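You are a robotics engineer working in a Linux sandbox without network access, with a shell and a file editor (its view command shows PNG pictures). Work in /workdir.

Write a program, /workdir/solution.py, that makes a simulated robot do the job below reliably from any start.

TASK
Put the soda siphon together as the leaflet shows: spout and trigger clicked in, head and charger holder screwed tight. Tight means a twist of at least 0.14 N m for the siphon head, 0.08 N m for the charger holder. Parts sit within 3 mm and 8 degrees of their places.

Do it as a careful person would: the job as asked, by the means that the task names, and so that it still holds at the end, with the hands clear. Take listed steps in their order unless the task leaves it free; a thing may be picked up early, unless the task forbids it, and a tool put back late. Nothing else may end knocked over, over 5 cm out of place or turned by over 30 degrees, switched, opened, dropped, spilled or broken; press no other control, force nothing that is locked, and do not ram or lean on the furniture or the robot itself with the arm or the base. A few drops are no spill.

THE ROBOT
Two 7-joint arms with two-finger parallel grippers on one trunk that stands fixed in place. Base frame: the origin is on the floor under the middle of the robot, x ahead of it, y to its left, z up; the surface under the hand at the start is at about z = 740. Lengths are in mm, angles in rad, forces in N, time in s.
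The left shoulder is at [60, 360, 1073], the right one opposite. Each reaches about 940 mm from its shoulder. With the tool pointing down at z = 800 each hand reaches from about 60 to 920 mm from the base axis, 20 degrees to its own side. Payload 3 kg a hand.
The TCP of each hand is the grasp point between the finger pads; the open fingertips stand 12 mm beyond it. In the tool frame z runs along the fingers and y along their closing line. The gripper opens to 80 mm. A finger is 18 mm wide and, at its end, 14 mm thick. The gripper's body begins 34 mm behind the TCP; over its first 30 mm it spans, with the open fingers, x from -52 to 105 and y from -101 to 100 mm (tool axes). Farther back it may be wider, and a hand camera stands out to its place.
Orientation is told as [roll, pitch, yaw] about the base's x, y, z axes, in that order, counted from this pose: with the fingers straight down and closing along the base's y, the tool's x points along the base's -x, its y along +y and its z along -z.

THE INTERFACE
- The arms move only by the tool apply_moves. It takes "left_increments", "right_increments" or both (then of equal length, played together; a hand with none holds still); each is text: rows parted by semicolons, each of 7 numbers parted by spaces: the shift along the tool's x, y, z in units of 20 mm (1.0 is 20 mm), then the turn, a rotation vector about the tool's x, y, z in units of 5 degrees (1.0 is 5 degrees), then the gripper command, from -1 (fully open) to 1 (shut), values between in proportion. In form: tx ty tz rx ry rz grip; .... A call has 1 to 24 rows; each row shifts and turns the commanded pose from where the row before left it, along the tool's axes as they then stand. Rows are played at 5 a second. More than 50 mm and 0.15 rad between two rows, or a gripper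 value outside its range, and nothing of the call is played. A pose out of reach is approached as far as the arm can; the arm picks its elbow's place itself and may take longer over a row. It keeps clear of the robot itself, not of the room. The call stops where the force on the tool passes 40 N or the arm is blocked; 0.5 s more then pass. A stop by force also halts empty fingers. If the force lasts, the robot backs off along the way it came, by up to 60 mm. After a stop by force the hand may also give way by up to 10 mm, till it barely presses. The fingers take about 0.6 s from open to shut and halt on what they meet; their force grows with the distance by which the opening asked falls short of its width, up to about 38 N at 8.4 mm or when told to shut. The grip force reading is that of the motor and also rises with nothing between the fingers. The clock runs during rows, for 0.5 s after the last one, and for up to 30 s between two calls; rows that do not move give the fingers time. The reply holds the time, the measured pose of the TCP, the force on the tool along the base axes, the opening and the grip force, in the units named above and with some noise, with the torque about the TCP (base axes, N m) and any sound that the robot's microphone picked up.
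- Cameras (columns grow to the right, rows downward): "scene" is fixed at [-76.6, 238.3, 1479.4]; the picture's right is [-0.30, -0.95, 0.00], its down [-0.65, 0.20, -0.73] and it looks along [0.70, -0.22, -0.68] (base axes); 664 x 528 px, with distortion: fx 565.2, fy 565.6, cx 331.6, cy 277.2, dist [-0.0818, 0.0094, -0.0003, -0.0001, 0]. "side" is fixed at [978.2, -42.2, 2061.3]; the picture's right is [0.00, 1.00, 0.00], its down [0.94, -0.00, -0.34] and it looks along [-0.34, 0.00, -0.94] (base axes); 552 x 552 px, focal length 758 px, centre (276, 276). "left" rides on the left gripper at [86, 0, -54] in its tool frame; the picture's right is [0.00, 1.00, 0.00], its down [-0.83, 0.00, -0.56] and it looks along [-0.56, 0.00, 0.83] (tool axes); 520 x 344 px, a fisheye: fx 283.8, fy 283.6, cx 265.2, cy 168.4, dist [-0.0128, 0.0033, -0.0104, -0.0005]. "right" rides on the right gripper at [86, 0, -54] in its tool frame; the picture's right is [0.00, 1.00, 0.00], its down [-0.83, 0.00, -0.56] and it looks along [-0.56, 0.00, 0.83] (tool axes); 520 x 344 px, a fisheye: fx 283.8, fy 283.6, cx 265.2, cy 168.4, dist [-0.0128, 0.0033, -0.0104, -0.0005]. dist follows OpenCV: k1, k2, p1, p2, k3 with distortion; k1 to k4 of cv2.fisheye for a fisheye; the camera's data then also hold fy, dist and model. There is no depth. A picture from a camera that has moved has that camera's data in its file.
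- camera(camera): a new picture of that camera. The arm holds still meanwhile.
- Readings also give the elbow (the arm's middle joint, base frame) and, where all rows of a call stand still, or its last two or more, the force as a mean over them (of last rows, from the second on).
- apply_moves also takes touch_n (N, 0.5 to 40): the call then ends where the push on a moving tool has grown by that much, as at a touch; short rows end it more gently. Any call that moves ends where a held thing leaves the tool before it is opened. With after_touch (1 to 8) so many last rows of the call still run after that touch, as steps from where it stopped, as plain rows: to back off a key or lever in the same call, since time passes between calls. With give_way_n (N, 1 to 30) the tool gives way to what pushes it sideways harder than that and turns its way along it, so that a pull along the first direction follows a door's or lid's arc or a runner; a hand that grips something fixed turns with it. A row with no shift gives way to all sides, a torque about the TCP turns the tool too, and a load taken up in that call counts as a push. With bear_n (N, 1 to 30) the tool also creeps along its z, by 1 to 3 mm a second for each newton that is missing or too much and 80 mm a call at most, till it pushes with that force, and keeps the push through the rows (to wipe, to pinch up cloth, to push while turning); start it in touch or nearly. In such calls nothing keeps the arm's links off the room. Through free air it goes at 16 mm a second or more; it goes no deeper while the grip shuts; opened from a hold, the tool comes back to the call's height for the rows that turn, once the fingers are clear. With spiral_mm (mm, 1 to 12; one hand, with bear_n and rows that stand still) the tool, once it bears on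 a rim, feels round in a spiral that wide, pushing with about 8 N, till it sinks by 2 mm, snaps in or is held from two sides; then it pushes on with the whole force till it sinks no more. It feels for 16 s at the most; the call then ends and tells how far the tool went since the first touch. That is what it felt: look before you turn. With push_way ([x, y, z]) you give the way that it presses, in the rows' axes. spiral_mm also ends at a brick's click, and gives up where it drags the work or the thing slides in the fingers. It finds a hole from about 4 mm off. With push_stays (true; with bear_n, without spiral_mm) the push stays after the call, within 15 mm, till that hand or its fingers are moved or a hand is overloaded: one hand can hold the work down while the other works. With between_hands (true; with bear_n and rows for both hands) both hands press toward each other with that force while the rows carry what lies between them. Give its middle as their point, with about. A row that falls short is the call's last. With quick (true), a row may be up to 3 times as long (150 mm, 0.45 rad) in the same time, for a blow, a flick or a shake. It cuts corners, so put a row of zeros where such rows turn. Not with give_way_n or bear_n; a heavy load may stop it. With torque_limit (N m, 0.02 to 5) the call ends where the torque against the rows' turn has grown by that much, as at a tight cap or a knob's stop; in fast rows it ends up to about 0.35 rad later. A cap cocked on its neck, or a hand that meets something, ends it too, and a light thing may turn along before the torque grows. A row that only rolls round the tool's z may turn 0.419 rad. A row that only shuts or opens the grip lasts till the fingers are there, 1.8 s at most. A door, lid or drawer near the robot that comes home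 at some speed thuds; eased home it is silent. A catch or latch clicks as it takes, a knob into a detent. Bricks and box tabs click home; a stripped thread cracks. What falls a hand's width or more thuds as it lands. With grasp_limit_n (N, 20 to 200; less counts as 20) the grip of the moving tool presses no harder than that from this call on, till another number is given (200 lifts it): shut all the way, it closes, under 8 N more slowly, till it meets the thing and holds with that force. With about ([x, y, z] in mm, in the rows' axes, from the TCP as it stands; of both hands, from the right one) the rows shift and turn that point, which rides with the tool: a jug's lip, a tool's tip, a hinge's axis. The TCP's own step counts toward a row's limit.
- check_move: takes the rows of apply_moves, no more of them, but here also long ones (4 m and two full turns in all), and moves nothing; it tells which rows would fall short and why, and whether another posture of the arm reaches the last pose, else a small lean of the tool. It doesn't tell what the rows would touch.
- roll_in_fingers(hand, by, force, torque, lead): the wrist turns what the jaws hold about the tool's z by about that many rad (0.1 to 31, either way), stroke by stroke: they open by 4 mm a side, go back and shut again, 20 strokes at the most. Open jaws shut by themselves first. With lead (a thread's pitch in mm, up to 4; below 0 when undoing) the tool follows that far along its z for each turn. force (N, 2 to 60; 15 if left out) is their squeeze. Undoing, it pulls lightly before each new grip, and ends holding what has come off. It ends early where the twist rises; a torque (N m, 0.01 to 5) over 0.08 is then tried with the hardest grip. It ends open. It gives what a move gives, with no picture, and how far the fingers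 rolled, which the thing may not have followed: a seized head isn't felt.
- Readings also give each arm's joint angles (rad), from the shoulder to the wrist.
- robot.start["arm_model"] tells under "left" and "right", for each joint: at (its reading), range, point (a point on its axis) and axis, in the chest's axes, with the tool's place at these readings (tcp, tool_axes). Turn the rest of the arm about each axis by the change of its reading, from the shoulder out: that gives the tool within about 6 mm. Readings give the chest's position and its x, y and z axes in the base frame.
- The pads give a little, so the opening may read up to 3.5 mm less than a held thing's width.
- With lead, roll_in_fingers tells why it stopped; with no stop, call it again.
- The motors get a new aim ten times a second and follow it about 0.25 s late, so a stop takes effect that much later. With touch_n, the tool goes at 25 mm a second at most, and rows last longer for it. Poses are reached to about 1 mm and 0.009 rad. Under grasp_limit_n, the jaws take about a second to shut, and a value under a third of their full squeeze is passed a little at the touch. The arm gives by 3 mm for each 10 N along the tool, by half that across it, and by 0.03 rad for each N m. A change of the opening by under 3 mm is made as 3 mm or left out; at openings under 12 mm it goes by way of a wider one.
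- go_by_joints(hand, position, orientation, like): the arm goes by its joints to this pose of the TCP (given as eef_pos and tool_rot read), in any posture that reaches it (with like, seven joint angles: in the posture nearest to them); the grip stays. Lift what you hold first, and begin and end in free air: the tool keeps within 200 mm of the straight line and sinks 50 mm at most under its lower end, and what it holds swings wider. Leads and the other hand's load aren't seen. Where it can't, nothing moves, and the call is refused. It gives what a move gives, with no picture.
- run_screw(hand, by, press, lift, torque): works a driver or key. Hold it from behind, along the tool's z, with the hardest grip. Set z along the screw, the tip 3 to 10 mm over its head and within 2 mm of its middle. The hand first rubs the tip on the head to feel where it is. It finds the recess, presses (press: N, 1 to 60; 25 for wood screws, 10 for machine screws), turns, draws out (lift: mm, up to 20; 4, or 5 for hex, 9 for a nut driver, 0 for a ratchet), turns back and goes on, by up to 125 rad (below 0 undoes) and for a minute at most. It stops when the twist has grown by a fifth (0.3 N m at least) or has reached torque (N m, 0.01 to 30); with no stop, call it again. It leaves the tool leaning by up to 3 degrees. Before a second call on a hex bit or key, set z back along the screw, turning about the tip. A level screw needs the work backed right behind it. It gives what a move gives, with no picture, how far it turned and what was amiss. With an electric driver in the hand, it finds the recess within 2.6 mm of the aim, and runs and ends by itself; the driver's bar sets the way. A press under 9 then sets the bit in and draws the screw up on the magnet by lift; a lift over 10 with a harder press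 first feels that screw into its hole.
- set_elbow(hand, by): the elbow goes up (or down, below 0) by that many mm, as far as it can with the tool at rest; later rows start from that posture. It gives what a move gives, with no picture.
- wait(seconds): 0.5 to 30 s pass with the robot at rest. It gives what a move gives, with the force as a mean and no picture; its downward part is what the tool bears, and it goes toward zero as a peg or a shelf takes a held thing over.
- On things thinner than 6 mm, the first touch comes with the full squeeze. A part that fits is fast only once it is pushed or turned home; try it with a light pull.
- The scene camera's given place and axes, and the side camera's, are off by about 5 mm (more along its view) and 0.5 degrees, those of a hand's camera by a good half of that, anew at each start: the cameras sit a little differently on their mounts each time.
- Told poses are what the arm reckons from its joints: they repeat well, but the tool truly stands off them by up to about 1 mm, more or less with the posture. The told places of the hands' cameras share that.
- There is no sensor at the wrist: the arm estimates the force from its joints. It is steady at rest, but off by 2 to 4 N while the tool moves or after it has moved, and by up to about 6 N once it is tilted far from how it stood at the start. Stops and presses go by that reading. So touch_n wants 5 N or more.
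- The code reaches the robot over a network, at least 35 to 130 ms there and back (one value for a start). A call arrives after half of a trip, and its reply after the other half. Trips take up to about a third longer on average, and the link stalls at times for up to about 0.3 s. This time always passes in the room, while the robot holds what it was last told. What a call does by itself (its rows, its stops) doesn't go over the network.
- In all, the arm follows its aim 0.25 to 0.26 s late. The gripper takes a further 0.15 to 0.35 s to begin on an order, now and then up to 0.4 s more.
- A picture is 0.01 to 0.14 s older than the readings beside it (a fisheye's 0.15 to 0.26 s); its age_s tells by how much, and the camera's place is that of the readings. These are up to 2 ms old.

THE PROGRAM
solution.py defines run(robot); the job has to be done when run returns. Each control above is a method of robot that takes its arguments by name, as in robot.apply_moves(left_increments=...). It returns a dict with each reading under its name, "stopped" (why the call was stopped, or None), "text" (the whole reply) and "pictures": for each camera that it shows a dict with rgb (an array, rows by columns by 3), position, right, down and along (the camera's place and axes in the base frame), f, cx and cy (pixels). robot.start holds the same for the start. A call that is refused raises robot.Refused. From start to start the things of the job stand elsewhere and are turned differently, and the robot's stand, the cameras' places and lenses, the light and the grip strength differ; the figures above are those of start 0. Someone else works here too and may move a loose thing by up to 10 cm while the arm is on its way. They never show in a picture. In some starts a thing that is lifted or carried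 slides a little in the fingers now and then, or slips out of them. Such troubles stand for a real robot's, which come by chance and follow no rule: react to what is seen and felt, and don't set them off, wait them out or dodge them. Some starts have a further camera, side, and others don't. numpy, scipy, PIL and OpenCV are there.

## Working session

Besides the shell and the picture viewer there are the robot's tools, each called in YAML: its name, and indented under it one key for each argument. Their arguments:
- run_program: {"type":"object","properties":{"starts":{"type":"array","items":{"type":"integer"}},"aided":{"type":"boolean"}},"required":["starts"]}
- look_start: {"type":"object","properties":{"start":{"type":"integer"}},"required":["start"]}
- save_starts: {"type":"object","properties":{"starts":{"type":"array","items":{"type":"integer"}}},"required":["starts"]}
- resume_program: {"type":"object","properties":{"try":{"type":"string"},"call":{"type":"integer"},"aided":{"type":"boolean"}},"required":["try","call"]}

Start 0 reads:
clock: 0.0
left_eef_pos: [639.0, 206.8, 1140.4]
left_tool_rot: [0.0, 0.0, 0.0]
left_ft_force: [0.0, 0.0, 0.0]
left_moment: [0.0, 0.0, 0.0]
left_opening: 79.9
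left_finger_force: 0.0
left_joint angles: [0.188, 0.119, 0.073, 1.74, -0.009, 1.283, 0.265]
left_elbow: [176.2, 331.9, 1376.9]
right_eef_pos: [464.3, -221.2, 1075.2]
right_tool_rot: [-0.004, 0.002, 0.002]
right_ft_force: [0.0, 0.0, 0.0]
right_moment: [0.0, 0.0, 0.0]
right_opening: 79.9
right_finger_force: 0.0
right_joint angles: [0.197, -0.368, 0.126, 2.445, 0.049, 1.065, 0.29]
right_elbow: [22.0, -357.0, 1397.0]
chest position: [0.0, 0.1, 1072.9]
chest axes: [[1.0, 0.0, 0.0], [0.0, 1.0, 0.0], [0.0, 0.0, 1.0]]
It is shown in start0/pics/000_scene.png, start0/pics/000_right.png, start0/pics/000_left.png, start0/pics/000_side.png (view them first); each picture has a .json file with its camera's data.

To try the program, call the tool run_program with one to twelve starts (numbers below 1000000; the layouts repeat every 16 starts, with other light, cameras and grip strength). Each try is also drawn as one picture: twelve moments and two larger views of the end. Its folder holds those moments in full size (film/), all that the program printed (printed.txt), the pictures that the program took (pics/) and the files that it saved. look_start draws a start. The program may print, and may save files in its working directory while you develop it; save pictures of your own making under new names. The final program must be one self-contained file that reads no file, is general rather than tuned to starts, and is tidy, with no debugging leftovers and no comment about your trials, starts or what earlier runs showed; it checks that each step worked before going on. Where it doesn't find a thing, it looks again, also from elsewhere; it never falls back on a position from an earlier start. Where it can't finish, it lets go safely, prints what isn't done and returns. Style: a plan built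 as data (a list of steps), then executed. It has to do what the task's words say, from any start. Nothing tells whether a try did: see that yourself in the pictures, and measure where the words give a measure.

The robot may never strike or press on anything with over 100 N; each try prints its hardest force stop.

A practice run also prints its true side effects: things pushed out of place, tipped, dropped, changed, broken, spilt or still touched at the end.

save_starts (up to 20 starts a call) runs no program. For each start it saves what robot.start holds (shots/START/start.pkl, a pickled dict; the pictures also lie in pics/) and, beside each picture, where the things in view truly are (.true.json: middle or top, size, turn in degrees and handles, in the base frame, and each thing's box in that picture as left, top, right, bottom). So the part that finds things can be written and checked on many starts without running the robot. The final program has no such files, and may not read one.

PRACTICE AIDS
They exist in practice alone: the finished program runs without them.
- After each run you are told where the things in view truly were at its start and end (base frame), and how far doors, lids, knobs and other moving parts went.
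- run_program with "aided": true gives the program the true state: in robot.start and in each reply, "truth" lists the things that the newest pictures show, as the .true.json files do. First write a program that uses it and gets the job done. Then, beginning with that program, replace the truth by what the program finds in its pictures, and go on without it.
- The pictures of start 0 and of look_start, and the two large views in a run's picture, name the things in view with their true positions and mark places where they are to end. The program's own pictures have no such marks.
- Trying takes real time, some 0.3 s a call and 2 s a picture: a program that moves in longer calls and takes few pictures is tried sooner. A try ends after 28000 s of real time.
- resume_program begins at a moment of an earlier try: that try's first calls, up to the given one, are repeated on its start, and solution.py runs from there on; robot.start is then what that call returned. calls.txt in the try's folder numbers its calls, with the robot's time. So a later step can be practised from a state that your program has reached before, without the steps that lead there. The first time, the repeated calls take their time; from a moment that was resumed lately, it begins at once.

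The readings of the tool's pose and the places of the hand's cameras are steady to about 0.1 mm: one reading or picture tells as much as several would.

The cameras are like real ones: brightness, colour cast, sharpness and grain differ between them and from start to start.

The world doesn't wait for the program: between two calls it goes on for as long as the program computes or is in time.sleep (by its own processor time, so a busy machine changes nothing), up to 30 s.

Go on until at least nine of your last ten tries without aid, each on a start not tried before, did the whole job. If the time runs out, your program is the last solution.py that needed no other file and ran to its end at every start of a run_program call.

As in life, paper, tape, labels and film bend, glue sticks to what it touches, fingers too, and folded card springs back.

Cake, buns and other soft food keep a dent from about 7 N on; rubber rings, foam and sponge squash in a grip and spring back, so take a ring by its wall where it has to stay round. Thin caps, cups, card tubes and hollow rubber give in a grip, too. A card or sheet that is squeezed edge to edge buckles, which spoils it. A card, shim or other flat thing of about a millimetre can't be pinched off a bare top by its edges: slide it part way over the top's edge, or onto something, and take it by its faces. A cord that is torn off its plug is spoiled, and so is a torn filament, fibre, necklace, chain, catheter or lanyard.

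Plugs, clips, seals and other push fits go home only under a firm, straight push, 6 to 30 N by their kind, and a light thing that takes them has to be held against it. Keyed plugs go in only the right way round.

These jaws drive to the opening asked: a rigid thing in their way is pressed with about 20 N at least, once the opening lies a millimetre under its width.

```bash
cd /workdir; ls -laR . | head -60; cat start0/pics/*.json; nproc; free -g; python3 -c "import numpy, scipy, cv2, PIL; print(numpy.__version__, scipy.__version__, cv2.__version__, PIL.__version__)"; python3 --version
```

```text
.:
total 16
drwxr-xr-x  4 agent agent 4096 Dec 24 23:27 .
drwxr-xr-x 22 root  root  4096 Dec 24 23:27 ..
drwxr-xr-x  2 agent agent 4096 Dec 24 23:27 pics
drwxr-xr-x  3 agent agent 4096 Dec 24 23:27 start0

./pics:
total 8
drwxr-xr-x 2 agent agent 4096 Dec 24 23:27 .
drwxr-xr-x 4 agent agent 4096 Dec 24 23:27 ..

./start0:
total 12
drwxr-xr-x 3 agent agent 4096 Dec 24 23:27 .
drwxr-xr-x 4 agent agent 4096 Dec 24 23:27 ..
drwxr-xr-x 2 agent agent 4096 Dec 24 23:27 pics

./start0/pics:
total 1484
drwxr-xr-x 2 agent agent   4096 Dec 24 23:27 .
drwxr-xr-x 3 agent agent   4096 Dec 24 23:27 ..
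-rw-r--r-- 1 agent agent    272 Jan  1  1970 000_left.json
-rw-r--r-- 1 agent agent 253454 Jan  1  1970 000_left.png
-rw-r--r-- 1 agent agent    272 Jan  1  1970 000_right.json
-rw-r--r-- 1 agent agent 271404 Jan  1  1970 000_right.png
-rw-r--r-- 1 agent agent    277 Jan  1  1970 000_scene.json
-rw-r--r-- 1 agent agent 475336 Jan  1  1970 000_scene.png
-rw-r--r-- 1 agent agent    190 Jan  1  1970 000_side.json
-rw-r--r-- 1 agent agent 484171 Jan  1  1970 000_side.png
{"position": [552.6, 205.8, 1194.9], "right": [-0.0001, 1.0, 0.0008], "down": [0.8267, -0.0005, 0.5626], "along": [0.5626, 0.0007, -0.8267], "f": 283.8, "cx": 265.2, "cy": 168.4, "fy": 283.6, "dist": [-0.0128, 0.0033, -0.0104, -0.0005], "model": "fisheye", "age_s": 0.192}{"position": [377.8, -220.9, 1129.5], "right": [-0.001, 1.0, -0.0013], "down": [0.8275, 0.0015, 0.5614], "along": [0.5614, -0.0005, -0.8275], "f": 283.8, "cx": 265.2, "cy": 168.4, "fy": 283.6, "dist": [-0.0128, 0.0033, -0.0104, -0.0005], "model": "fisheye", "age_s": 0.25}{"position": [-76.6, 238.3, 1479.4], "right": [-0.2978, -0.9546, 0.0], "down": [-0.6521, 0.2034, -0.7303], "along": [0.6972, -0.2175, -0.6831], "f": 565.2, "cx": 331.6, "cy": 277.2, "fy": 565.6, "dist": [-0.0818, 0.0094, -0.0003, -0.0001, 0], "model": "radial", "age_s": 0.016}{"position": [978.2, -42.2, 2061.3], "right": [0.001, 1.0, 0.0], "down": [0.9407, -0.001, -0.3392], "along": [-0.3392, 0.0003, -0.9407], "f": 758.3, "cx": 276.0, "cy": 276.0, "age_s": 0.033}2
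               total        used        free      shared  buff/cache   available
Mem:               3           0           3           0           0           3
Swap:              0           0           0
2.3.5 1.16.1 4.12.0 12.3.0
Python 3.13.15
```

View /workdir/start0/pics/000_scene.png

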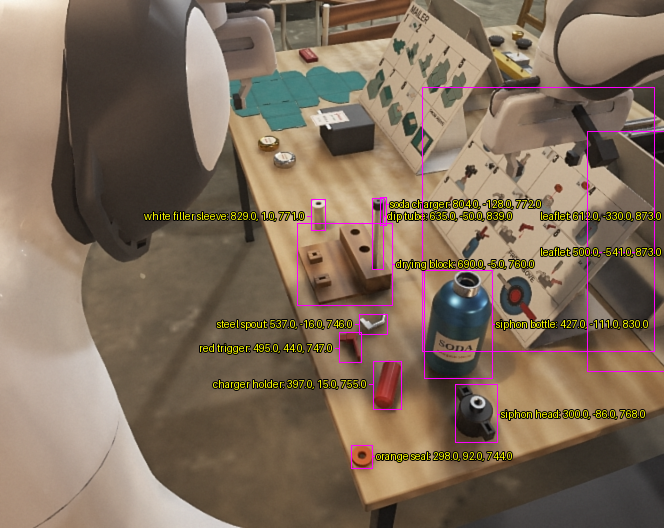

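View /workdir/start0/pics/000_right.png

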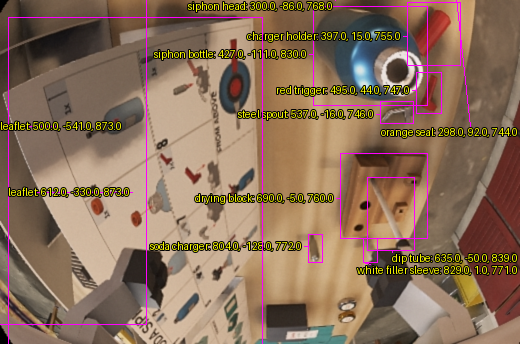

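View /workdir/start0/pics/000_left.png

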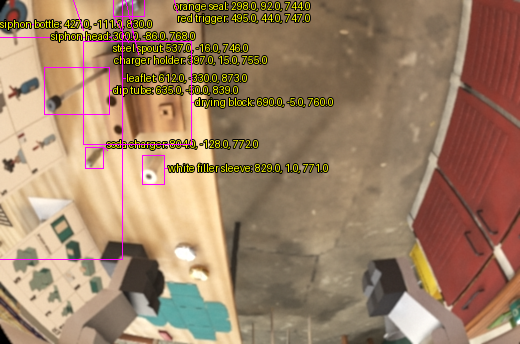

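View /workdir/start0/pics/000_side.png

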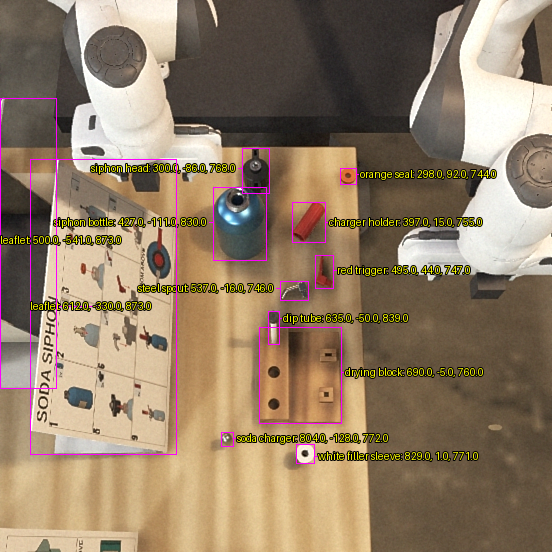

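save_starts:
  starts: [0,1,2,3,4,5,6,7,8,9,10,11,12,13,14,15]

```text
shots/0: start.pkl, pics/000_scene.true.json, pics/000_right.true.json, pics/000_left.true.json, pics/000_side.true.json
shots/1: start.pkl, pics/000_scene.true.json, pics/000_right.true.json, pics/000_left.true.json, pics/000_side.true.json
shots/2: start.pkl, pics/000_scene.true.json, pics/000_right.true.json, pics/000_left.true.json, pics/000_side.true.json
shots/3: start.pkl, pics/000_scene.true.json, pics/000_right.true.json, pics/000_left.true.json, pics/000_side.true.json
shots/4: start.pkl, pics/000_scene.true.json, pics/000_right.true.json, pics/000_left.true.json, pics/000_side.true.json
shots/5: start.pkl, pics/000_scene.true.json, pics/000_right.true.json, pics/000_left.true.json, pics/000_side.true.json
shots/6: start.pkl, pics/000_scene.true.json, pics/000_right.true.json, pics/000_left.true.json, pics/000_side.true.json
shots/7: start.pkl, pics/000_scene.true.json, pics/000_right.true.json, pics/000_left.true.json, pics/000_side.true.json
shots/8: start.pkl, pics/000_scene.true.json, pics/000_right.true.json, pics/000_left.true.json, pics/000_side.true.json
shots/9: start.pkl, pics/000_scene.true.json, pics/000_right.true.json, pics/000_left.true.json, pics/000_side.true.json
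shots/10: start.pkl, pics/000_scene.true.json, pics/000_right.true.json, pics/000_left.true.json, pics/000_side.true.json
shots/11: start.pkl, pics/000_scene.true.json, pics/000_right.true.json, pics/000_left.true.json, pics/000_side.true.json
shots/12: start.pkl, pics/000_scene.true.json, pics/000_right.true.json, pics/000_left.true.json, pics/000_side.true.json
shots/13: start.pkl, pics/000_scene.true.json, pics/000_right.true.json, pics/000_left.true.json, pics/000_side.true.json
shots/14: start.pkl, pics/000_scene.true.json, pics/000_right.true.json, pics/000_left.true.json, pics/000_side.true.json
shots/15: start.pkl, pics/000_scene.true.json, pics/000_right.true.json, pics/000_left.true.json, pics/000_side.true.json
```

```bash
cd /workdir; ls -R shots/0; cat shots/0/pics/000_scene.true.json; echo; python3 -c "
import pickle
s=pickle.load(open('shots/0/start.pkl','rb'))
for k,v in s.items():
    if k=='pictures':
        for c,p in v.items(): print(c,{a:(b if a!='rgb' else b.shape) for a,b in p.items()})
    else: print(k,':',v)
"
```

```text
shots/0:
pics
start.pkl

shots/0/pics:
000_left.json
000_left.png
000_left.true.json
000_right.json
000_right.png
000_right.true.json
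000_scene.json
000_scene.png
000_scene.true.json
000_side.json
000_side.png
000_side.true.json
{"time_s": 0.0, "things": [{"name": "siphon bottle", "centre": [427.0, -111.0, 830.0], "size": [90.0, 90.0, 180.0], "yaw": -120.0, "tilt": 0, "foot_top_z": [740.0, 920.0], "box": [424, 270, 492, 378]}, {"name": "white filler sleeve", "centre": [829.0, 1.0, 771.0], "size": [30.0, 30.0, 63.0], "yaw": -67.0, "tilt": 0, "foot_top_z": [740.0, 803.0], "box": [311, 199, 325, 230]}, {"name": "orange seal", "centre": [298.0, 92.0, 744.0], "size": [30.0, 30.0, 9.0], "yaw": 74.0, "tilt": 0, "foot_top_z": [740.0, 749.0], "box": [351, 445, 372, 468]}, {"name": "dip tube", "centre": [635.0, -50.0, 839.0], "size": [18.0, 18.0, 182.0], "yaw": -180.0, "tilt": 0, "foot_top_z": [748.0, 930.0], "box": [372, 198, 383, 269]}, {"name": "soda charger", "centre": [804.0, -128.0, 772.0], "size": [18.0, 18.0, 65.0], "yaw": -177.0, "tilt": 0, "foot_top_z": [740.0, 805.0], "box": [380, 197, 386, 225]}, {"name": "siphon head", "centre": [300.0, -86.0, 768.0], "size": [50.0, 87.0, 56.0], "yaw": 92.0, "tilt": 0, "foot_top_z": [740.0, 796.0], "box": [455, 384, 497, 442]}, {"name": "steel spout", "centre": [537.0, -16.0, 746.0], "size": [14.0, 52.0, 30.0], "yaw": -73.0, "tilt": 90, "foot_top_z": [737.0, 755.0], "box": [359, 314, 387, 334]}, {"name": "red trigger", "centre": [495.0, 44.0, 747.0], "size": [16.0, 54.0, 39.0], "yaw": 82.0, "tilt": 85, "foot_top_z": [737.0, 757.0], "box": [339, 332, 361, 362]}, {"name": "charger holder", "centre": [397.0, 15.0, 755.0], "size": [30.0, 30.0, 75.0], "yaw": 147.0, "tilt": 90, "foot_top_z": [740.0, 770.0], "box": [373, 361, 401, 409]}, {"name": "leaflet", "centre": [612.0, -330.0, 873.0], "size": [420.0, 193.0, 265.0], "yaw": -179.0, "tilt": 0, "foot_top_z": [740.0, 1005.0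], "box": [422, 87, 654, 351]}, {"name": "leaflet", "centre": [500.0, -541.0, 873.0], "size": [420.0, 193.0, 265.0], "yaw": 0.0, "tilt": 0, "foot_top_z": [740.0, 1005.0], "box": [587, 131, 689, 371]}, {"name": "drying block", "centre": [690.0, -5.0, 760.0], "size": [160.0, 140.0, 40.0], "yaw": -180.0, "tilt": 0, "foot_top_z": [740.0, 780.0], "box": [297, 223, 392, 305]}]}
stopped : None
text : clock: 0.0
left_eef_pos: [639.0, 206.8, 1140.4]
left_tool_rot: [0.0, 0.0, 0.0]
left_ft_force: [0.0, 0.0, 0.0]
left_moment: [0.0, 0.0, 0.0]
left_opening: 79.9
left_finger_force: 0.0
left_joint angles: [0.188, 0.119, 0.073, 1.74, -0.009, 1.283, 0.265]
left_elbow: [176.2, 331.9, 1376.9]
right_eef_pos: [464.3, -221.2, 1075.2]
right_tool_rot: [-0.004, 0.002, 0.002]
right_ft_force: [0.0, 0.0, 0.0]
right_moment: [0.0, 0.0, 0.0]
right_opening: 79.9
right_finger_force: 0.0
right_joint angles: [0.197, -0.368, 0.126, 2.445, 0.049, 1.065, 0.29]
right_elbow: [22.0, -357.0, 1397.0]
chest position: [0.0, 0.1, 1072.9]
chest axes: [[1.0, 0.0, 0.0], [0.0, 1.0, 0.0], [0.0, 0.0, 1.0]]
clock : 0.0
left_eef_pos : [639.0, 206.8, 1140.4]
left_tool_rot : [0.0, 0.0, 0.0]
left_ft_force : [0.0, 0.0, 0.0]
left_moment : [0.0, 0.0, 0.0]
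left_opening : 79.9
left_finger_force : 0.0
left_joint angles : [0.188, 0.119, 0.073, 1.74, -0.009, 1.283, 0.265]
left_elbow : [176.2, 331.9, 1376.9]
right_eef_pos : [464.3, -221.2, 1075.2]
right_tool_rot : [-0.004, 0.002, 0.002]
right_ft_force : [0.0, 0.0, 0.0]
right_moment : [0.0, 0.0, 0.0]
right_opening : 79.9
right_finger_force : 0.0
right_joint angles : [0.197, -0.368, 0.126, 2.445, 0.049, 1.065, 0.29]
right_elbow : [22.0, -357.0, 1397.0]
chest position : [0.0, 0.1, 1072.9]
chest axes : [[1.0, 0.0, 0.0], [0.0, 1.0, 0.0], [0.0, 0.0, 1.0]]
scene {'position': array([ -76.6,  238.3, 1479.4]), 'right': array([-0.2978, -0.9546,  0.    ]), 'down': array([-0.6521,  0.2034, -0.7303]), 'along': array([ 0.6972, -0.2175, -0.6831]), 'f': 565.2, 'cx': 331.6, 'cy': 277.2, 'fy': 565.6, 'dist': array([-0.0818,  0.0094, -0.0003, -0.0001,  0.    ]), 'model': 'radial', 'age_s': 0.016, 'rgb': (528, 664, 3)}
right {'position': array([ 377.8, -220.9, 1129.5]), 'right': array([-0.001 ,  1.    , -0.0013]), 'down': array([0.8275, 0.0015, 0.5614]), 'along': array([ 5.614e-01, -5.000e-04, -8.275e-01]), 'f': 283.8, 'cx': 265.2, 'cy': 168.4, 'fy': 283.6, 'dist': array([-0.0128,  0.0033, -0.0104, -0.0005]), 'model': 'fisheye', 'age_s': 0.25, 'rgb': (344, 520, 3)}
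left {'position': array([ 552.6,  205.8, 1194.9]), 'right': array([-1.e-04,  1.e+00,  8.e-04]), 'down': array([ 8.267e-01, -5.000e-04,  5.626e-01]), 'along': array([ 5.626e-01,  7.000e-04, -8.267e-01]), 'f': 283.8, 'cx': 265.2, 'cy': 168.4, 'fy': 283.6, 'dist': array([-0.0128,  0.0033, -0.0104, -0.0005]), 'model': 'fisheye', 'age_s': 0.192, 'rgb': (344, 520, 3)}
side {'position': array([ 978.2,  -42.2, 2061.3]), 'right': array([0.001, 1.   , 0.   ]), 'down': array([ 0.9407, -0.001 , -0.3392]), 'along': array([-3.392e-01,  3.000e-04, -9.407e-01]), 'f': 758.3, 'cx': 276.0, 'cy': 276.0, 'age_s': 0.033, 'rgb': (552, 552, 3)}
arm_model : {'left': {'at': [0.18867, 0.11868, 0.07383, 1.73992, -0.00908, 1.28282, 0.26477], 'range': [[-2.86234, 2.86234], [-1.72788, 1.72788], [-2.86234, 2.86234], [0.10472, 3.03687], [-2.86234, 2.86234], [-0.57596, 3.12414], [-3.64774, 2.07694]], 'point': [[60.0, 360.0, 0.0], [60.0, 360.0, 0.0], [96.7, 353.0, 313.8], [175.8, 331.7, 304.0], [554.0, 229.9, 274.3], [554.0, 229.9, 274.3], [639.0, 206.9, 167.4]], 'axis': [[0.0, 0.0, -1.0], [0.1876, 0.9822, 0.0], [-0.1162, 0.0222, -0.993], [0.2591, 0.9658, -0.0087], [-0.9256, 0.2509, 0.2834], [0.2616, 0.9652, -0.0001], [-0.0006, 0.0003, 1.0]], 'slides': [False, False, False, False, False, False, False], 'tcp': [639.1, 206.9, 67.4], 'tool_axes': [[-1.0, -0.0001, -0.0006], [-0.0001, 1.0, -0.0003], [0.0006, -0.0003, -1.0]]}, 'right': {'at': [0.19705, -0.36757, 0.12584, 2.44486, 0.04904, 1.06395, 0.28955], 'range': [[-2.86234, 2.86234], [-1.72788, 1.72788], [-2.86234, 2.86234], [0.10472, 3.03687], [-2.86234, 2.86234], [-0.57596, 3.12414], [-3.64774, 2.07694]], 'point': [[60.0, -360.0, 0.0], [60.0, -360.0, 0.0], [-51.3, -382.2, 294.9], [21.5, -357.1, 324.3], [380.2, -245.9, 209.3], [380.2, -245.9, 209.3], [464.4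, -221.0, 102.1]], 'axis': [[0.0, 0.0, 1.0], [-0.1957, 0.9807, 0.0], [-0.3524, -0.0703, 0.9332], [-0.309, 0.95, -0.0451], [0.8371, 0.2492, -0.487], [-0.2865, 0.9581, -0.0023], [-0.0009, -0.0027, -1.0]], 'slides': [False, False, False, False, False, False, False], 'tcp': [464.3, -221.2, 2.1], 'tool_axes': [[-1.0, -0.0011, 0.001], [-0.0011, 1.0, -0.0027], [-0.0009, -0.0027, -1.0]]}}
```

```bash
cd /workdir; cat > mont.py <<'EOF'
import sys
from PIL import Image
def montage(files,out,cols,scale=1.0):
    ims=[Image.open(f).convert('RGB') for f in files]
    w=int(max(i.width for i in ims)*scale);h=int(max(i.height for i in ims)*scale)
    rows=(len(ims)+cols-1)//cols
    M=Image.new('RGB',(w*cols,h*rows))
    for k,i in enumerate(ims):
        M.paste(i.resize((int(i.width*scale),int(i.height*scale)),Image.LANCZOS),((k%cols)*w,(k//cols)*h))
    M.save(out)
if __name__=='__main__':
    montage(sys.argv[4:],sys.argv[1],int(sys.argv[2]),float(sys.argv[3]))
EOF
mkdir -p v
python3 mont.py v/scenes1.png 3 1 $(for i in 0 1 2 3 4 5; do echo shots/$i/pics/000_scene.png; done)
python3 mont.py v/sides.png 4 0.8 $(for i in $(seq 0 15); do echo shots/$i/pics/000_side.png; done)
python3 - <<'EOF'
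import json,pickle,glob
for i in range(16):
    s=pickle.load(open(f'shots/{i}/start.pkl','rb'))
    print('==',i,s['left_eef_pos'],s['left_tool_rot'],s['right_eef_pos'],s['right_tool_rot'],s['chest position'],s['pictures']['scene']['position'],s['pictures']['scene']['rgb'].shape,s['pictures']['left']['rgb'].shape)
    T={}
    for f in glob.glob(f'shots/{i}/pics/*.true.json'):
        for t in json.load(open(f))['things']:
            T[(t['name'],tuple(t['centre']))]=t
    for k in sorted(T):
        t=T[k]; print('  ',t['name'],t['centre'],t['size'],t['yaw'],t['tilt'],t['foot_top_z'])
EOF
```

```text
== 0 [639.0, 206.8, 1140.4] [0.0, 0.0, 0.0] [464.3, -221.2, 1075.2] [-0.004, 0.002, 0.002] [0.0, 0.1, 1072.9] [ -76.6  238.3 1479.4] (528, 664, 3) (344, 520, 3)
   charger holder [397.0, 15.0, 755.0] [30.0, 30.0, 75.0] 147.0 90 [740.0, 770.0]
   dip tube [635.0, -50.0, 839.0] [18.0, 18.0, 182.0] -180.0 0 [748.0, 930.0]
   drying block [690.0, -5.0, 760.0] [160.0, 140.0, 40.0] -180.0 0 [740.0, 780.0]
   leaflet [500.0, -541.0, 873.0] [420.0, 193.0, 265.0] 0.0 0 [740.0, 1005.0]
   leaflet [612.0, -330.0, 873.0] [420.0, 193.0, 265.0] -179.0 0 [740.0, 1005.0]
   orange seal [298.0, 92.0, 744.0] [30.0, 30.0, 9.0] 74.0 0 [740.0, 749.0]
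   red trigger [495.0, 44.0, 747.0] [16.0, 54.0, 39.0] 82.0 85 [737.0, 757.0]
   siphon bottle [427.0, -111.0, 830.0] [90.0, 90.0, 180.0] -120.0 0 [740.0, 920.0]
   siphon head [300.0, -86.0, 768.0] [50.0, 87.0, 56.0] 92.0 0 [740.0, 796.0]
   soda charger [804.0, -128.0, 772.0] [18.0, 18.0, 65.0] -177.0 0 [740.0, 805.0]
   steel spout [537.0, -16.0, 746.0] [14.0, 52.0, 30.0] -73.0 90 [737.0, 755.0]
   white filler sleeve [829.0, 1.0, 771.0] [30.0, 30.0, 63.0] -67.0 0 [740.0, 803.0]
== 1 [406.9, 54.5, 1061.1] [0.0, 0.0, -0.002] [567.3, -400.1, 1096.6] [0.0, 0.0, 0.0] [0.0, 0.1, 1073.0] [1237.1  524.6 1785.7] (528, 664, 3) (344, 520, 3)
   charger holder [378.0, -51.0, 755.0] [30.0, 30.0, 75.0] -68.0 90 [740.0, 770.0]
   dip tube [584.0, -32.0, 839.0] [18.0, 18.0, 182.0] 179.0 0 [748.0, 930.0]
   drying block [640.0, 12.0, 760.0] [160.0, 140.0, 40.0] 179.0 0 [740.0, 780.0]
   leaflet [500.0, -541.0, 873.0] [420.0, 193.0, 265.0] 0.0 0 [740.0, 1005.0]
   leaflet [708.0, -328.0, 873.0] [420.0, 193.0, 265.0] 179.0 0 [740.0, 1005.0]
   orange seal [424.0, 54.0, 744.0] [30.0, 30.0, 9.0] 110.0 0 [740.0, 749.0]
   red trigger [636.0, -176.0, 747.0] [16.0, 54.0, 39.0] -139.0 85 [737.0, 757.0]
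   siphon bottle [406.0, -205.0, 830.0] [90.0, 90.0, 180.0] -24.0 0 [740.0, 920.0]
   siphon head [485.0, -29.0, 768.0] [50.0, 87.0, 56.0] -128.0 0 [740.0, 796.0]
   soda charger [668.0, -107.0, 772.0] [18.0, 18.0, 65.0] 144.0 0 [740.0, 805.0]
   steel spout [568.0, -143.0, 746.0] [14.0, 52.0, 30.0] 67.0 90 [737.0, 755.0]
   white filler sleeve [703.0, 20.0, 779.0] [30.0, 30.0, 63.0] 53.0 0 [748.0, 811.0]
== 2 [632.8, 191.7, 1102.6] [0.0, 0.0, 0.0] [587.6, -378.8, 1129.5] [0.0, 0.0, 0.0] [-0.0, 0.1, 1073.0] [1409.5  510.5 1612.6] (528, 664, 3) (344, 520, 3)
   charger holder [478.0, 57.0, 755.0] [30.0, 30.0, 75.0] -70.0 90 [740.0, 770.0]
   dip tube [690.0, 28.0, 839.0] [18.0, 18.0, 182.0] 178.0 0 [748.0, 930.0]
   drying block [747.0, 71.0, 760.0] [160.0, 140.0, 40.0] 178.0 0 [740.0, 780.0]
   leaflet [550.0, -491.0, 873.0] [420.0, 193.0, 265.0] 0.0 0 [740.0, 1005.0]
   leaflet [699.0, -271.0, 873.0] [420.0, 193.0, 265.0] 177.0 0 [740.0, 1005.0]
   orange seal [565.0, -111.0, 744.0] [30.0, 30.0, 9.0] -15.0 0 [740.0, 749.0]
   red trigger [668.0, 121.0, 755.0] [16.0, 54.0, 39.0] 153.0 85 [745.0, 765.0]
   siphon bottle [449.0, -78.0, 830.0] [90.0, 90.0, 180.0] -7.0 0 [740.0, 920.0]
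   siphon head [562.0, -11.0, 768.0] [50.0, 87.0, 56.0] 169.0 0 [740.0, 796.0]
   soda charger [632.0, -47.0, 772.0] [18.0, 18.0, 65.0] 53.0 0 [740.0, 805.0]
   steel spout [867.0, -62.0, 746.0] [14.0, 52.0, 30.0] -136.0 90 [737.0, 755.0]
   white filler sleeve [573.0, 82.0, 771.0] [30.0, 30.0, 63.0] 54.0 0 [740.0, 803.0]
== 3 [552.6, 101.4, 1114.0] [0.0, 0.0, 0.0] [522.8, -395.6, 1101.8] [0.0, 0.0, 0.0] [0.0, -0.1, 1073.0] [1134.8  276.1 1463.4] (528, 664, 3) (344, 520, 3)
   charger holder [281.0, -49.0, 755.0] [30.0, 30.0, 75.0] 65.0 90 [740.0, 770.0]
   dip tube [608.0, -86.0, 839.0] [18.0, 18.0, 182.0] 176.0 0 [748.0, 930.0]
   drying block [666.0, -45.0, 760.0] [160.0, 140.0, 40.0] 176.0 0 [740.0, 780.0]
   leaflet [500.0, -591.0, 873.0] [420.0, 193.0, 265.0] 0.0 0 [740.0, 1005.0]
   leaflet [697.0, -349.0, 873.0] [420.0, 193.0, 265.0] 180.0 0 [740.0, 1005.0]
   orange seal [851.0, -56.0, 744.0] [30.0, 30.0, 9.0] -63.0 0 [740.0, 749.0]
   red trigger [628.0, -160.0, 747.0] [16.0, 54.0, 39.0] -95.0 85 [737.0, 757.0]
   siphon bottle [502.0, -147.0, 830.0] [90.0, 90.0, 180.0] -169.0 0 [740.0, 920.0]
   siphon head [364.0, -129.0, 768.0] [50.0, 87.0, 56.0] 18.0 0 [740.0, 796.0]
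   soda charger [693.0, -185.0, 772.0] [18.0, 18.0, 65.0] -114.0 0 [740.0, 805.0]
   steel spout [589.0, 10.0, 752.0] [14.0, 52.0, 30.0] 172.0 99 [740.0, 765.0]
   white filler sleeve [628.0, -214.0, 771.0] [30.0, 30.0, 63.0] -174.0 0 [740.0, 803.0]
== 4 [479.4, 273.0, 1115.6] [0.0, 0.0, 0.0] [571.0, -189.4, 1059.0] [0.0, 0.0, 0.0] [0.1, -0.0, 1073.2] [ 901.5  500.9 1619.8] (528, 664, 3) (344, 520, 3)
   charger holder [252.0, 120.0, 755.0] [30.0, 30.0, 75.0] 22.0 90 [740.0, 770.0]
   dip tube [609.0, 35.0, 839.0] [18.0, 18.0, 182.0] 178.0 0 [748.0, 930.0]
   drying block [666.0, 78.0, 760.0] [160.0, 140.0, 40.0] 178.0 0 [740.0, 780.0]
   leaflet [500.0, -441.0, 873.0] [420.0, 193.0, 265.0] 0.0 0 [740.0, 1005.0]
   leaflet [716.0, -207.0, 873.0] [420.0, 193.0, 265.0] -177.0 0 [740.0, 1005.0]
   orange seal [299.0, 49.0, 744.0] [30.0, 30.0, 9.0] 80.0 0 [740.0, 749.0]
   red trigger [654.0, -41.0, 747.0] [16.0, 54.0, 39.0] 61.0 85 [737.0, 757.0]
   siphon bottle [413.0, -42.0, 830.0] [90.0, 90.0, 180.0] -35.0 0 [740.0, 920.0]
   siphon head [406.0, 98.0, 768.0] [50.0, 87.0, 56.0] 180.0 0 [740.0, 796.0]
   soda charger [815.0, 106.0, 772.0] [18.0, 18.0, 65.0] 34.0 0 [740.0, 805.0]
   steel spout [571.0, 134.0, 746.0] [14.0, 52.0, 30.0] 84.0 90 [737.0, 755.0]
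   white filler sleeve [516.0, 91.0, 771.0] [30.0, 30.0, 63.0] 86.0 0 [740.0, 803.0]
== 5 [515.9, 122.0, 1135.3] [0.0, 0.0, 0.0] [469.8, -253.1, 1108.8] [0.0, 0.0, 0.002] [-0.1, -0.2, 1073.1] [1241.9  699.8 1682.7] (528, 664, 3) (344, 520, 3)
   charger holder [275.0, -101.0, 755.0] [30.0, 30.0, 75.0] 177.0 90 [740.0, 770.0]
   dip tube [633.0, -113.0, 839.0] [18.0, 18.0, 182.0] -172.0 0 [748.0, 930.0]
   drying block [681.0, -61.0, 760.0] [160.0, 140.0, 40.0] -172.0 0 [740.0, 780.0]
   leaflet [695.0, -352.0, 873.0] [420.0, 193.0, 265.0] -177.0 0 [740.0, 1005.0]
   orange seal [639.0, -197.0, 744.0] [30.0, 30.0, 9.0] -31.0 0 [740.0, 749.0]
   red trigger [456.0, -8.0, 747.0] [16.0, 54.0, 39.0] 176.0 85 [737.0, 757.0]
   siphon bottle [514.0, -101.0, 830.0] [90.0, 90.0, 180.0] -1.0 0 [740.0, 920.0]
   siphon head [398.0, -156.0, 768.0] [50.0, 87.0, 56.0] -103.0 0 [740.0, 796.0]
   soda charger [729.0, -174.0, 772.0] [18.0, 18.0, 65.0] -154.0 0 [740.0, 805.0]
   steel spout [771.0, 30.0, 746.0] [14.0, 52.0, 30.0] 126.0 90 [737.0, 755.0]
   white filler sleeve [825.0, -94.0, 771.0] [30.0, 30.0, 63.0] -126.0 0 [740.0, 803.0]
== 6 [567.5, 313.0, 1066.8] [0.0, 0.0, 0.0] [659.5, -171.8, 1093.3] [0.002, 0.002, -0.002] [-0.2, -0.0, 1073.0] [1192.3  315.3 1564.7] (528, 664, 3) (344, 520, 3)
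   charger holder [599.0, 73.0, 755.0] [30.0, 30.0, 75.0] -177.0 90 [740.0, 770.0]
   dip tube [701.0, 24.0, 839.0] [18.0, 18.0, 182.0] 179.0 0 [748.0, 930.0]
   drying block [757.0, 68.0, 760.0] [160.0, 140.0, 40.0] 179.0 0 [740.0, 780.0]
   leaflet [550.0, -491.0, 873.0] [420.0, 193.0, 265.0] 0.0 0 [740.0, 1005.0]
   leaflet [730.0, -263.0, 873.0] [420.0, 193.0, 265.0] 178.0 0 [740.0, 1005.0]
   orange seal [466.0, -31.0, 744.0] [30.0, 30.0, 9.0] -130.0 0 [740.0, 749.0]
   red trigger [654.0, -110.0, 747.0] [16.0, 54.0, 39.0] -119.0 85 [737.0, 757.0]
   siphon bottle [375.0, 58.0, 830.0] [90.0, 90.0, 180.0] -76.0 0 [740.0, 920.0]
   siphon head [559.0, -10.0, 768.0] [50.0, 87.0, 56.0] 137.0 0 [740.0, 796.0]
   soda charger [627.0, 130.0, 772.0] [18.0, 18.0, 65.0] -124.0 0 [740.0, 805.0]
   steel spout [810.0, -101.0, 746.0] [14.0, 52.0, 30.0] -17.0 90 [737.0, 755.0]
   white filler sleeve [648.0, -43.0, 771.0] [30.0, 30.0, 63.0] -98.0 0 [740.0, 803.0]
== 7 [576.9, 93.2, 1122.0] [0.0, -0.002, 0.0] [420.7, -319.3, 1154.8] [0.002, 0.0, 0.0] [-0.0, -0.0, 1072.9] [1193.7  361.8 1906.4] (528, 664, 3) (344, 520, 3)
   charger holder [367.0, -88.0, 755.0] [30.0, 30.0, 75.0] -148.0 90 [740.0, 770.0]
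   dip tube [685.0, -150.0, 839.0] [18.0, 18.0, 182.0] 180.0 0 [748.0, 930.0]
   leaflet [695.0, -391.0, 873.0] [420.0, 193.0, 265.0] 179.0 0 [740.0, 1005.0]
   orange seal [461.0, -259.0, 744.0] [30.0, 30.0, 9.0] 168.0 0 [740.0, 749.0]
   red trigger [561.0, -65.0, 747.0] [16.0, 54.0, 39.0] 37.0 85 [737.0, 757.0]
   siphon bottle [574.0, -195.0, 830.0] [90.0, 90.0, 180.0] -63.0 0 [740.0, 920.0]
   siphon head [341.0, -288.0, 768.0] [50.0, 87.0, 56.0] -41.0 0 [740.0, 796.0]
   soda charger [622.0, -23.0, 772.0] [18.0, 18.0, 65.0] -1.0 0 [740.0, 805.0]
   steel spout [891.0, -177.0, 746.0] [14.0, 52.0, 30.0] -80.0 90 [737.0, 755.0]
   white filler sleeve [688.0, -222.0, 771.0] [30.0, 30.0, 63.0] 32.0 0 [740.0, 803.0]
== 8 [657.0, 228.1, 1071.8] [0.0, 0.002, 0.0] [449.8, -273.2, 1055.5] [0.0, 0.0, 0.0] [-0.0, 0.2, 1072.9] [1285.8  189.  1387.5] (528, 664, 3) (344, 520, 3)
   charger holder [465.0, -136.0, 755.0] [30.0, 30.0, 75.0] 74.0 90 [740.0, 770.0]
   dip tube [579.0, -81.0, 839.0] [18.0, 18.0, 182.0] 170.0 0 [748.0, 930.0]
   drying block [641.0, -46.0, 760.0] [160.0, 140.0, 40.0] 170.0 0 [740.0, 780.0]
   leaflet [500.0, -541.0, 873.0] [420.0, 193.0, 265.0] 0.0 0 [740.0, 1005.0]
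   leaflet [697.0, -308.0, 873.0] [420.0, 193.0, 265.0] 178.0 0 [740.0, 1005.0]
   orange seal [482.0, -33.0, 744.0] [30.0, 30.0, 9.0] 90.0 0 [740.0, 749.0]
   red trigger [638.0, -165.0, 747.0] [16.0, 54.0, 39.0] 109.0 85 [737.0, 757.0]
   siphon bottle [297.0, -63.0, 830.0] [90.0, 90.0, 180.0] -91.0 0 [740.0, 920.0]
   siphon head [405.0, 17.0, 768.0] [50.0, 87.0, 56.0] 16.0 0 [740.0, 796.0]
   soda charger [840.0, 65.0, 772.0] [18.0, 18.0, 65.0] -179.0 0 [740.0, 805.0]
   steel spout [791.0, 43.0, 746.0] [14.0, 52.0, 30.0] -95.0 90 [737.0, 755.0]
   white filler sleeve [796.0, -50.0, 771.0] [30.0, 30.0, 63.0] 88.0 0 [740.0, 803.0]
== 9 [468.6, 230.6, 1145.1] [0.0, 0.0, 0.0] [640.6, -269.4, 1055.9] [0.0, 0.0, 0.0] [0.1, 0.0, 1073.0] [1615.1  762.4 1829.6] (528, 664, 3) (344, 520, 3)
   charger holder [337.0, 106.0, 755.0] [30.0, 30.0, 75.0] 176.0 90 [740.0, 770.0]
   dip tube [654.0, -1.0, 839.0] [18.0, 18.0, 182.0] -168.0 0 [748.0, 930.0]
   drying block [698.0, 54.0, 760.0] [160.0, 140.0, 40.0] -168.0 0 [740.0, 780.0]
   leaflet [500.0, -491.0, 873.0] [420.0, 193.0, 265.0] 0.0 0 [740.0, 1005.0]
   leaflet [667.0, -262.0, 873.0] [420.0, 193.0, 265.0] -175.0 0 [740.0, 1005.0]
   orange seal [492.0, -50.0, 744.0] [30.0, 30.0, 9.0] -157.0 0 [740.0, 749.0]
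   red trigger [728.0, 70.0, 755.0] [16.0, 54.0, 39.0] 34.0 85 [745.0, 765.0]
   siphon bottle [337.0, -31.0, 830.0] [90.0, 90.0, 180.0] -38.0 0 [740.0, 920.0]
   siphon head [498.0, 22.0, 768.0] [50.0, 87.0, 56.0] 104.0 0 [740.0, 796.0]
   soda charger [707.0, -65.0, 772.0] [18.0, 18.0, 65.0] 27.0 0 [740.0, 805.0]
   steel spout [517.0, 97.0, 746.0] [14.0, 52.0, 30.0] 133.0 90 [737.0, 755.0]
   white filler sleeve [618.0, 88.0, 779.0] [30.0, 30.0, 63.0] -66.0 0 [748.0, 811.0]
== 10 [484.7, 11.4, 1089.2] [0.0, 0.0, 0.0] [462.3, -455.1, 1145.4] [0.0, 0.0, 0.0] [-0.0, -0.1, 1073.1] [1290.7  196.7 1424.2] (528, 664, 3) (344, 520, 3)
   charger holder [558.0, -172.0, 755.0] [30.0, 30.0, 75.0] 91.0 90 [740.0, 770.0]
   dip tube [759.0, -133.0, 839.0] [18.0, 18.0, 182.0] 160.0 0 [748.0, 930.0]
   leaflet [600.0, -641.0, 873.0] [420.0, 193.0, 265.0] 0.0 0 [740.0, 1005.0]
   orange seal [651.0, -256.0, 744.0] [30.0, 30.0, 9.0] 24.0 0 [740.0, 749.0]
   red trigger [791.0, -81.0, 755.0] [16.0, 54.0, 39.0] -20.0 85 [745.0, 765.0]
   siphon bottle [504.0, -292.0, 830.0] [90.0, 90.0, 180.0] -30.0 0 [740.0, 920.0]
   siphon head [466.0, -133.0, 768.0] [50.0, 87.0, 56.0] -179.0 0 [740.0, 796.0]
   soda charger [820.0, -233.0, 772.0] [18.0, 18.0, 65.0] 83.0 0 [740.0, 805.0]
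   steel spout [691.0, -166.0, 746.0] [14.0, 52.0, 30.0] 30.0 90 [737.0, 755.0]
   white filler sleeve [585.0, -95.0, 771.0] [30.0, 30.0, 63.0] 15.0 0 [740.0, 803.0]
== 11 [601.3, 279.9, 1145.1] [0.0, -0.002, -0.004] [589.2, -312.7, 1144.6] [0.0, 0.0, 0.0] [-0.0, 0.2, 1073.1] [ 962.8  280.5 1639.7] (528, 664, 3) (344, 520, 3)
   charger holder [521.0, 104.0, 755.0] [30.0, 30.0, 75.0] 7.0 90 [740.0, 770.0]
   dip tube [635.0, 0.0, 839.0] [18.0, 18.0, 182.0] 180.0 0 [748.0, 930.0]
   leaflet [500.0, -491.0, 873.0] [420.0, 193.0, 265.0] 0.0 0 [740.0, 1005.0]
   leaflet [691.0, -250.0, 873.0] [420.0, 193.0, 265.0] -180.0 0 [740.0, 1005.0]
   orange seal [319.0, -11.0, 744.0] [30.0, 30.0, 9.0] 53.0 0 [740.0, 749.0]
   red trigger [722.0, -93.0, 747.0] [16.0, 54.0, 39.0] 176.0 85 [737.0, 757.0]
   siphon bottle [449.0, -24.0, 830.0] [90.0, 90.0, 180.0] 17.0 0 [740.0, 920.0]
   siphon head [415.0, 99.0, 768.0] [50.0, 87.0, 56.0] -70.0 0 [740.0, 796.0]
   soda charger [611.0, -86.0, 772.0] [18.0, 18.0, 65.0] 3.0 0 [740.0, 805.0]
   steel spout [830.0, 53.0, 746.0] [14.0, 52.0, 30.0] 16.0 90 [737.0, 755.0]
   white filler sleeve [809.0, -21.0, 771.0] [30.0, 30.0, 63.0] -93.0 0 [740.0, 803.0]
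== 12 [563.6, 310.4, 1117.5] [0.0, 0.0, 0.0] [667.7, -205.4, 1054.8] [0.0, 0.0, 0.0] [0.1, 0.3, 1073.0] [  77.7   62.2 1639.5] (528, 664, 3) (344, 520, 3)
   charger holder [496.0, -119.0, 755.0] [30.0, 30.0, 75.0] -85.0 90 [740.0, 770.0]
   dip tube [679.0, 142.0, 839.0] [18.0, 18.0, 182.0] -144.0 0 [748.0, 930.0]
   drying block [697.0, 211.0, 760.0] [160.0, 140.0, 40.0] -144.0 0 [740.0, 780.0]
   leaflet [928.0, -18.0, 873.0] [420.0, 193.0, 265.0] -137.0 0 [740.0, 1005.0]
   leaflet [949.0, -312.0, 873.0] [420.0, 193.0, 265.0] 45.0 0 [740.0, 1005.0]
   orange seal [717.0, 37.0, 744.0] [30.0, 30.0, 9.0] -91.0 0 [740.0, 749.0]
   red trigger [795.0, 116.0, 747.0] [16.0, 54.0, 39.0] 45.0 85 [737.0, 757.0]
   siphon bottle [636.0, 0.0, 830.0] [90.0, 90.0, 180.0] -135.0 0 [740.0, 920.0]
   siphon head [550.0, 79.0, 768.0] [50.0, 87.0, 56.0] -38.0 0 [740.0, 796.0]
   soda charger [780.0, 18.0, 772.0] [18.0, 18.0, 65.0] -143.0 0 [740.0, 805.0]
   steel spout [589.0, 181.0, 749.0] [14.0, 52.0, 30.0] -144.0 85 [736.0, 763.0]
   white filler sleeve [585.0, -70.0, 771.0] [30.0, 30.0, 63.0] -27.0 0 [740.0, 803.0]
== 13 [579.4, 274.9, 1103.4] [0.0, 0.0, 0.0] [544.8, -220.8, 1066.3] [-0.001, -0.002, 0.002] [-0.1, 0.1, 1073.0] [ 985.3  355.3 1642.5] (528, 664, 3) (344, 520, 3)
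   charger holder [583.0, 48.0, 755.0] [30.0, 30.0, 75.0] -1.0 90 [740.0, 770.0]
   dip tube [685.0, -50.0, 839.0] [18.0, 18.0, 182.0] 180.0 0 [748.0, 930.0]
   drying block [740.0, -5.0, 760.0] [160.0, 140.0, 40.0] 180.0 0 [740.0, 780.0]
   leaflet [550.0, -541.0, 873.0] [420.0, 193.0, 265.0] 0.0 0 [740.0, 1005.0]
   leaflet [757.0, -273.0, 873.0] [420.0, 193.0, 265.0] -180.0 0 [740.0, 1005.0]
   orange seal [784.0, -126.0, 744.0] [30.0, 30.0, 9.0] 113.0 0 [740.0, 749.0]
   red trigger [437.0, -139.0, 747.0] [16.0, 54.0, 39.0] 55.0 85 [737.0, 757.0]
   siphon bottle [583.0, -45.0, 830.0] [90.0, 90.0, 180.0] -150.0 0 [740.0, 920.0]
   siphon head [379.0, 14.0, 768.0] [50.0, 87.0, 56.0] 48.0 0 [740.0, 796.0]
   soda charger [474.0, -67.0, 772.0] [18.0, 18.0, 65.0] -42.0 0 [740.0, 805.0]
   steel spout [862.0, 54.0, 746.0] [14.0, 52.0, 30.0] 55.0 90 [737.0, 755.0]
   white filler sleeve [876.0, -107.0, 771.0] [30.0, 30.0, 63.0] -115.0 0 [740.0, 803.0]
== 14 [369.8, 386.0, 1059.1] [0.0, 0.0, 0.0] [476.8, 90.4, 1158.1] [0.0, 0.0, 0.001] [-0.0, -0.0, 1073.0] [ 612.1 1179.8 1896.9] (528, 664, 3) (344, 520, 3)
   charger holder [271.0, 253.0, 755.0] [30.0, 30.0, 75.0] 139.0 90 [740.0, 770.0]
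   dip tube [567.0, 462.0, 839.0] [18.0, 18.0, 182.0] -138.0 0 [748.0, 930.0]
   drying block [578.0, 533.0, 760.0] [160.0, 140.0, 40.0] -138.0 0 [740.0, 780.0]
   orange seal [648.0, 405.0, 744.0] [30.0, 30.0, 9.0] -3.0 0 [740.0, 749.0]
   red trigger [515.0, 512.0, 755.0] [16.0, 54.0, 39.0] -117.0 85 [745.0, 765.0]
   siphon bottle [510.0, 324.0, 830.0] [90.0, 90.0, 180.0] 22.0 0 [740.0, 920.0]
   siphon head [437.0, 434.0, 768.0] [50.0, 87.0, 56.0] -56.0 0 [740.0, 796.0]
   soda charger [695.0, 436.0, 772.0] [18.0, 18.0, 65.0] 109.0 0 [740.0, 805.0]
   steel spout [668.0, 637.0, 746.0] [14.0, 52.0, 30.0] 64.0 90 [737.0, 755.0]
   white filler sleeve [445.0, 192.0, 771.0] [30.0, 30.0, 63.0] 163.0 0 [740.0, 803.0]
== 15 [660.3, 198.1, 1073.2] [0.0, 0.0, -0.002] [486.9, -234.0, 1156.4] [0.0, 0.0, 0.0] [-0.1, 0.1, 1073.1] [ -58.8  203.3 1487.4] (528, 664, 3) (344, 520, 3)
   charger holder [511.0, 103.0, 755.0] [30.0, 30.0, 75.0] -63.0 90 [740.0, 770.0]
   dip tube [725.0, -4.0, 839.0] [18.0, 18.0, 182.0] -179.0 0 [748.0, 930.0]
   drying block [779.0, 42.0, 760.0] [160.0, 140.0, 40.0] -179.0 0 [740.0, 780.0]
   leaflet [550.0, -491.0, 873.0] [420.0, 193.0, 265.0] 0.0 0 [740.0, 1005.0]
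   leaflet [741.0, -264.0, 873.0] [420.0, 193.0, 265.0] -176.0 0 [740.0, 1005.0]
   orange seal [634.0, -96.0, 744.0] [30.0, 30.0, 9.0] 41.0 0 [740.0, 749.0]
   red trigger [637.0, 22.0, 747.0] [16.0, 54.0, 39.0] 131.0 85 [737.0, 757.0]
   siphon bottle [458.0, -22.0, 830.0] [90.0, 90.0, 180.0] 49.0 0 [740.0, 920.0]
   siphon head [331.0, 32.0, 768.0] [50.0, 87.0, 56.0] 168.0 0 [740.0, 796.0]
   soda charger [713.0, -115.0, 772.0] [18.0, 18.0, 65.0] -24.0 0 [740.0, 805.0]
   steel spout [610.0, 119.0, 746.0] [14.0, 52.0, 30.0] 23.0 90 [737.0, 755.0]
   white filler sleeve [850.0, -98.0, 771.0] [30.0, 30.0, 63.0] -56.0 0 [740.0, 803.0]
```

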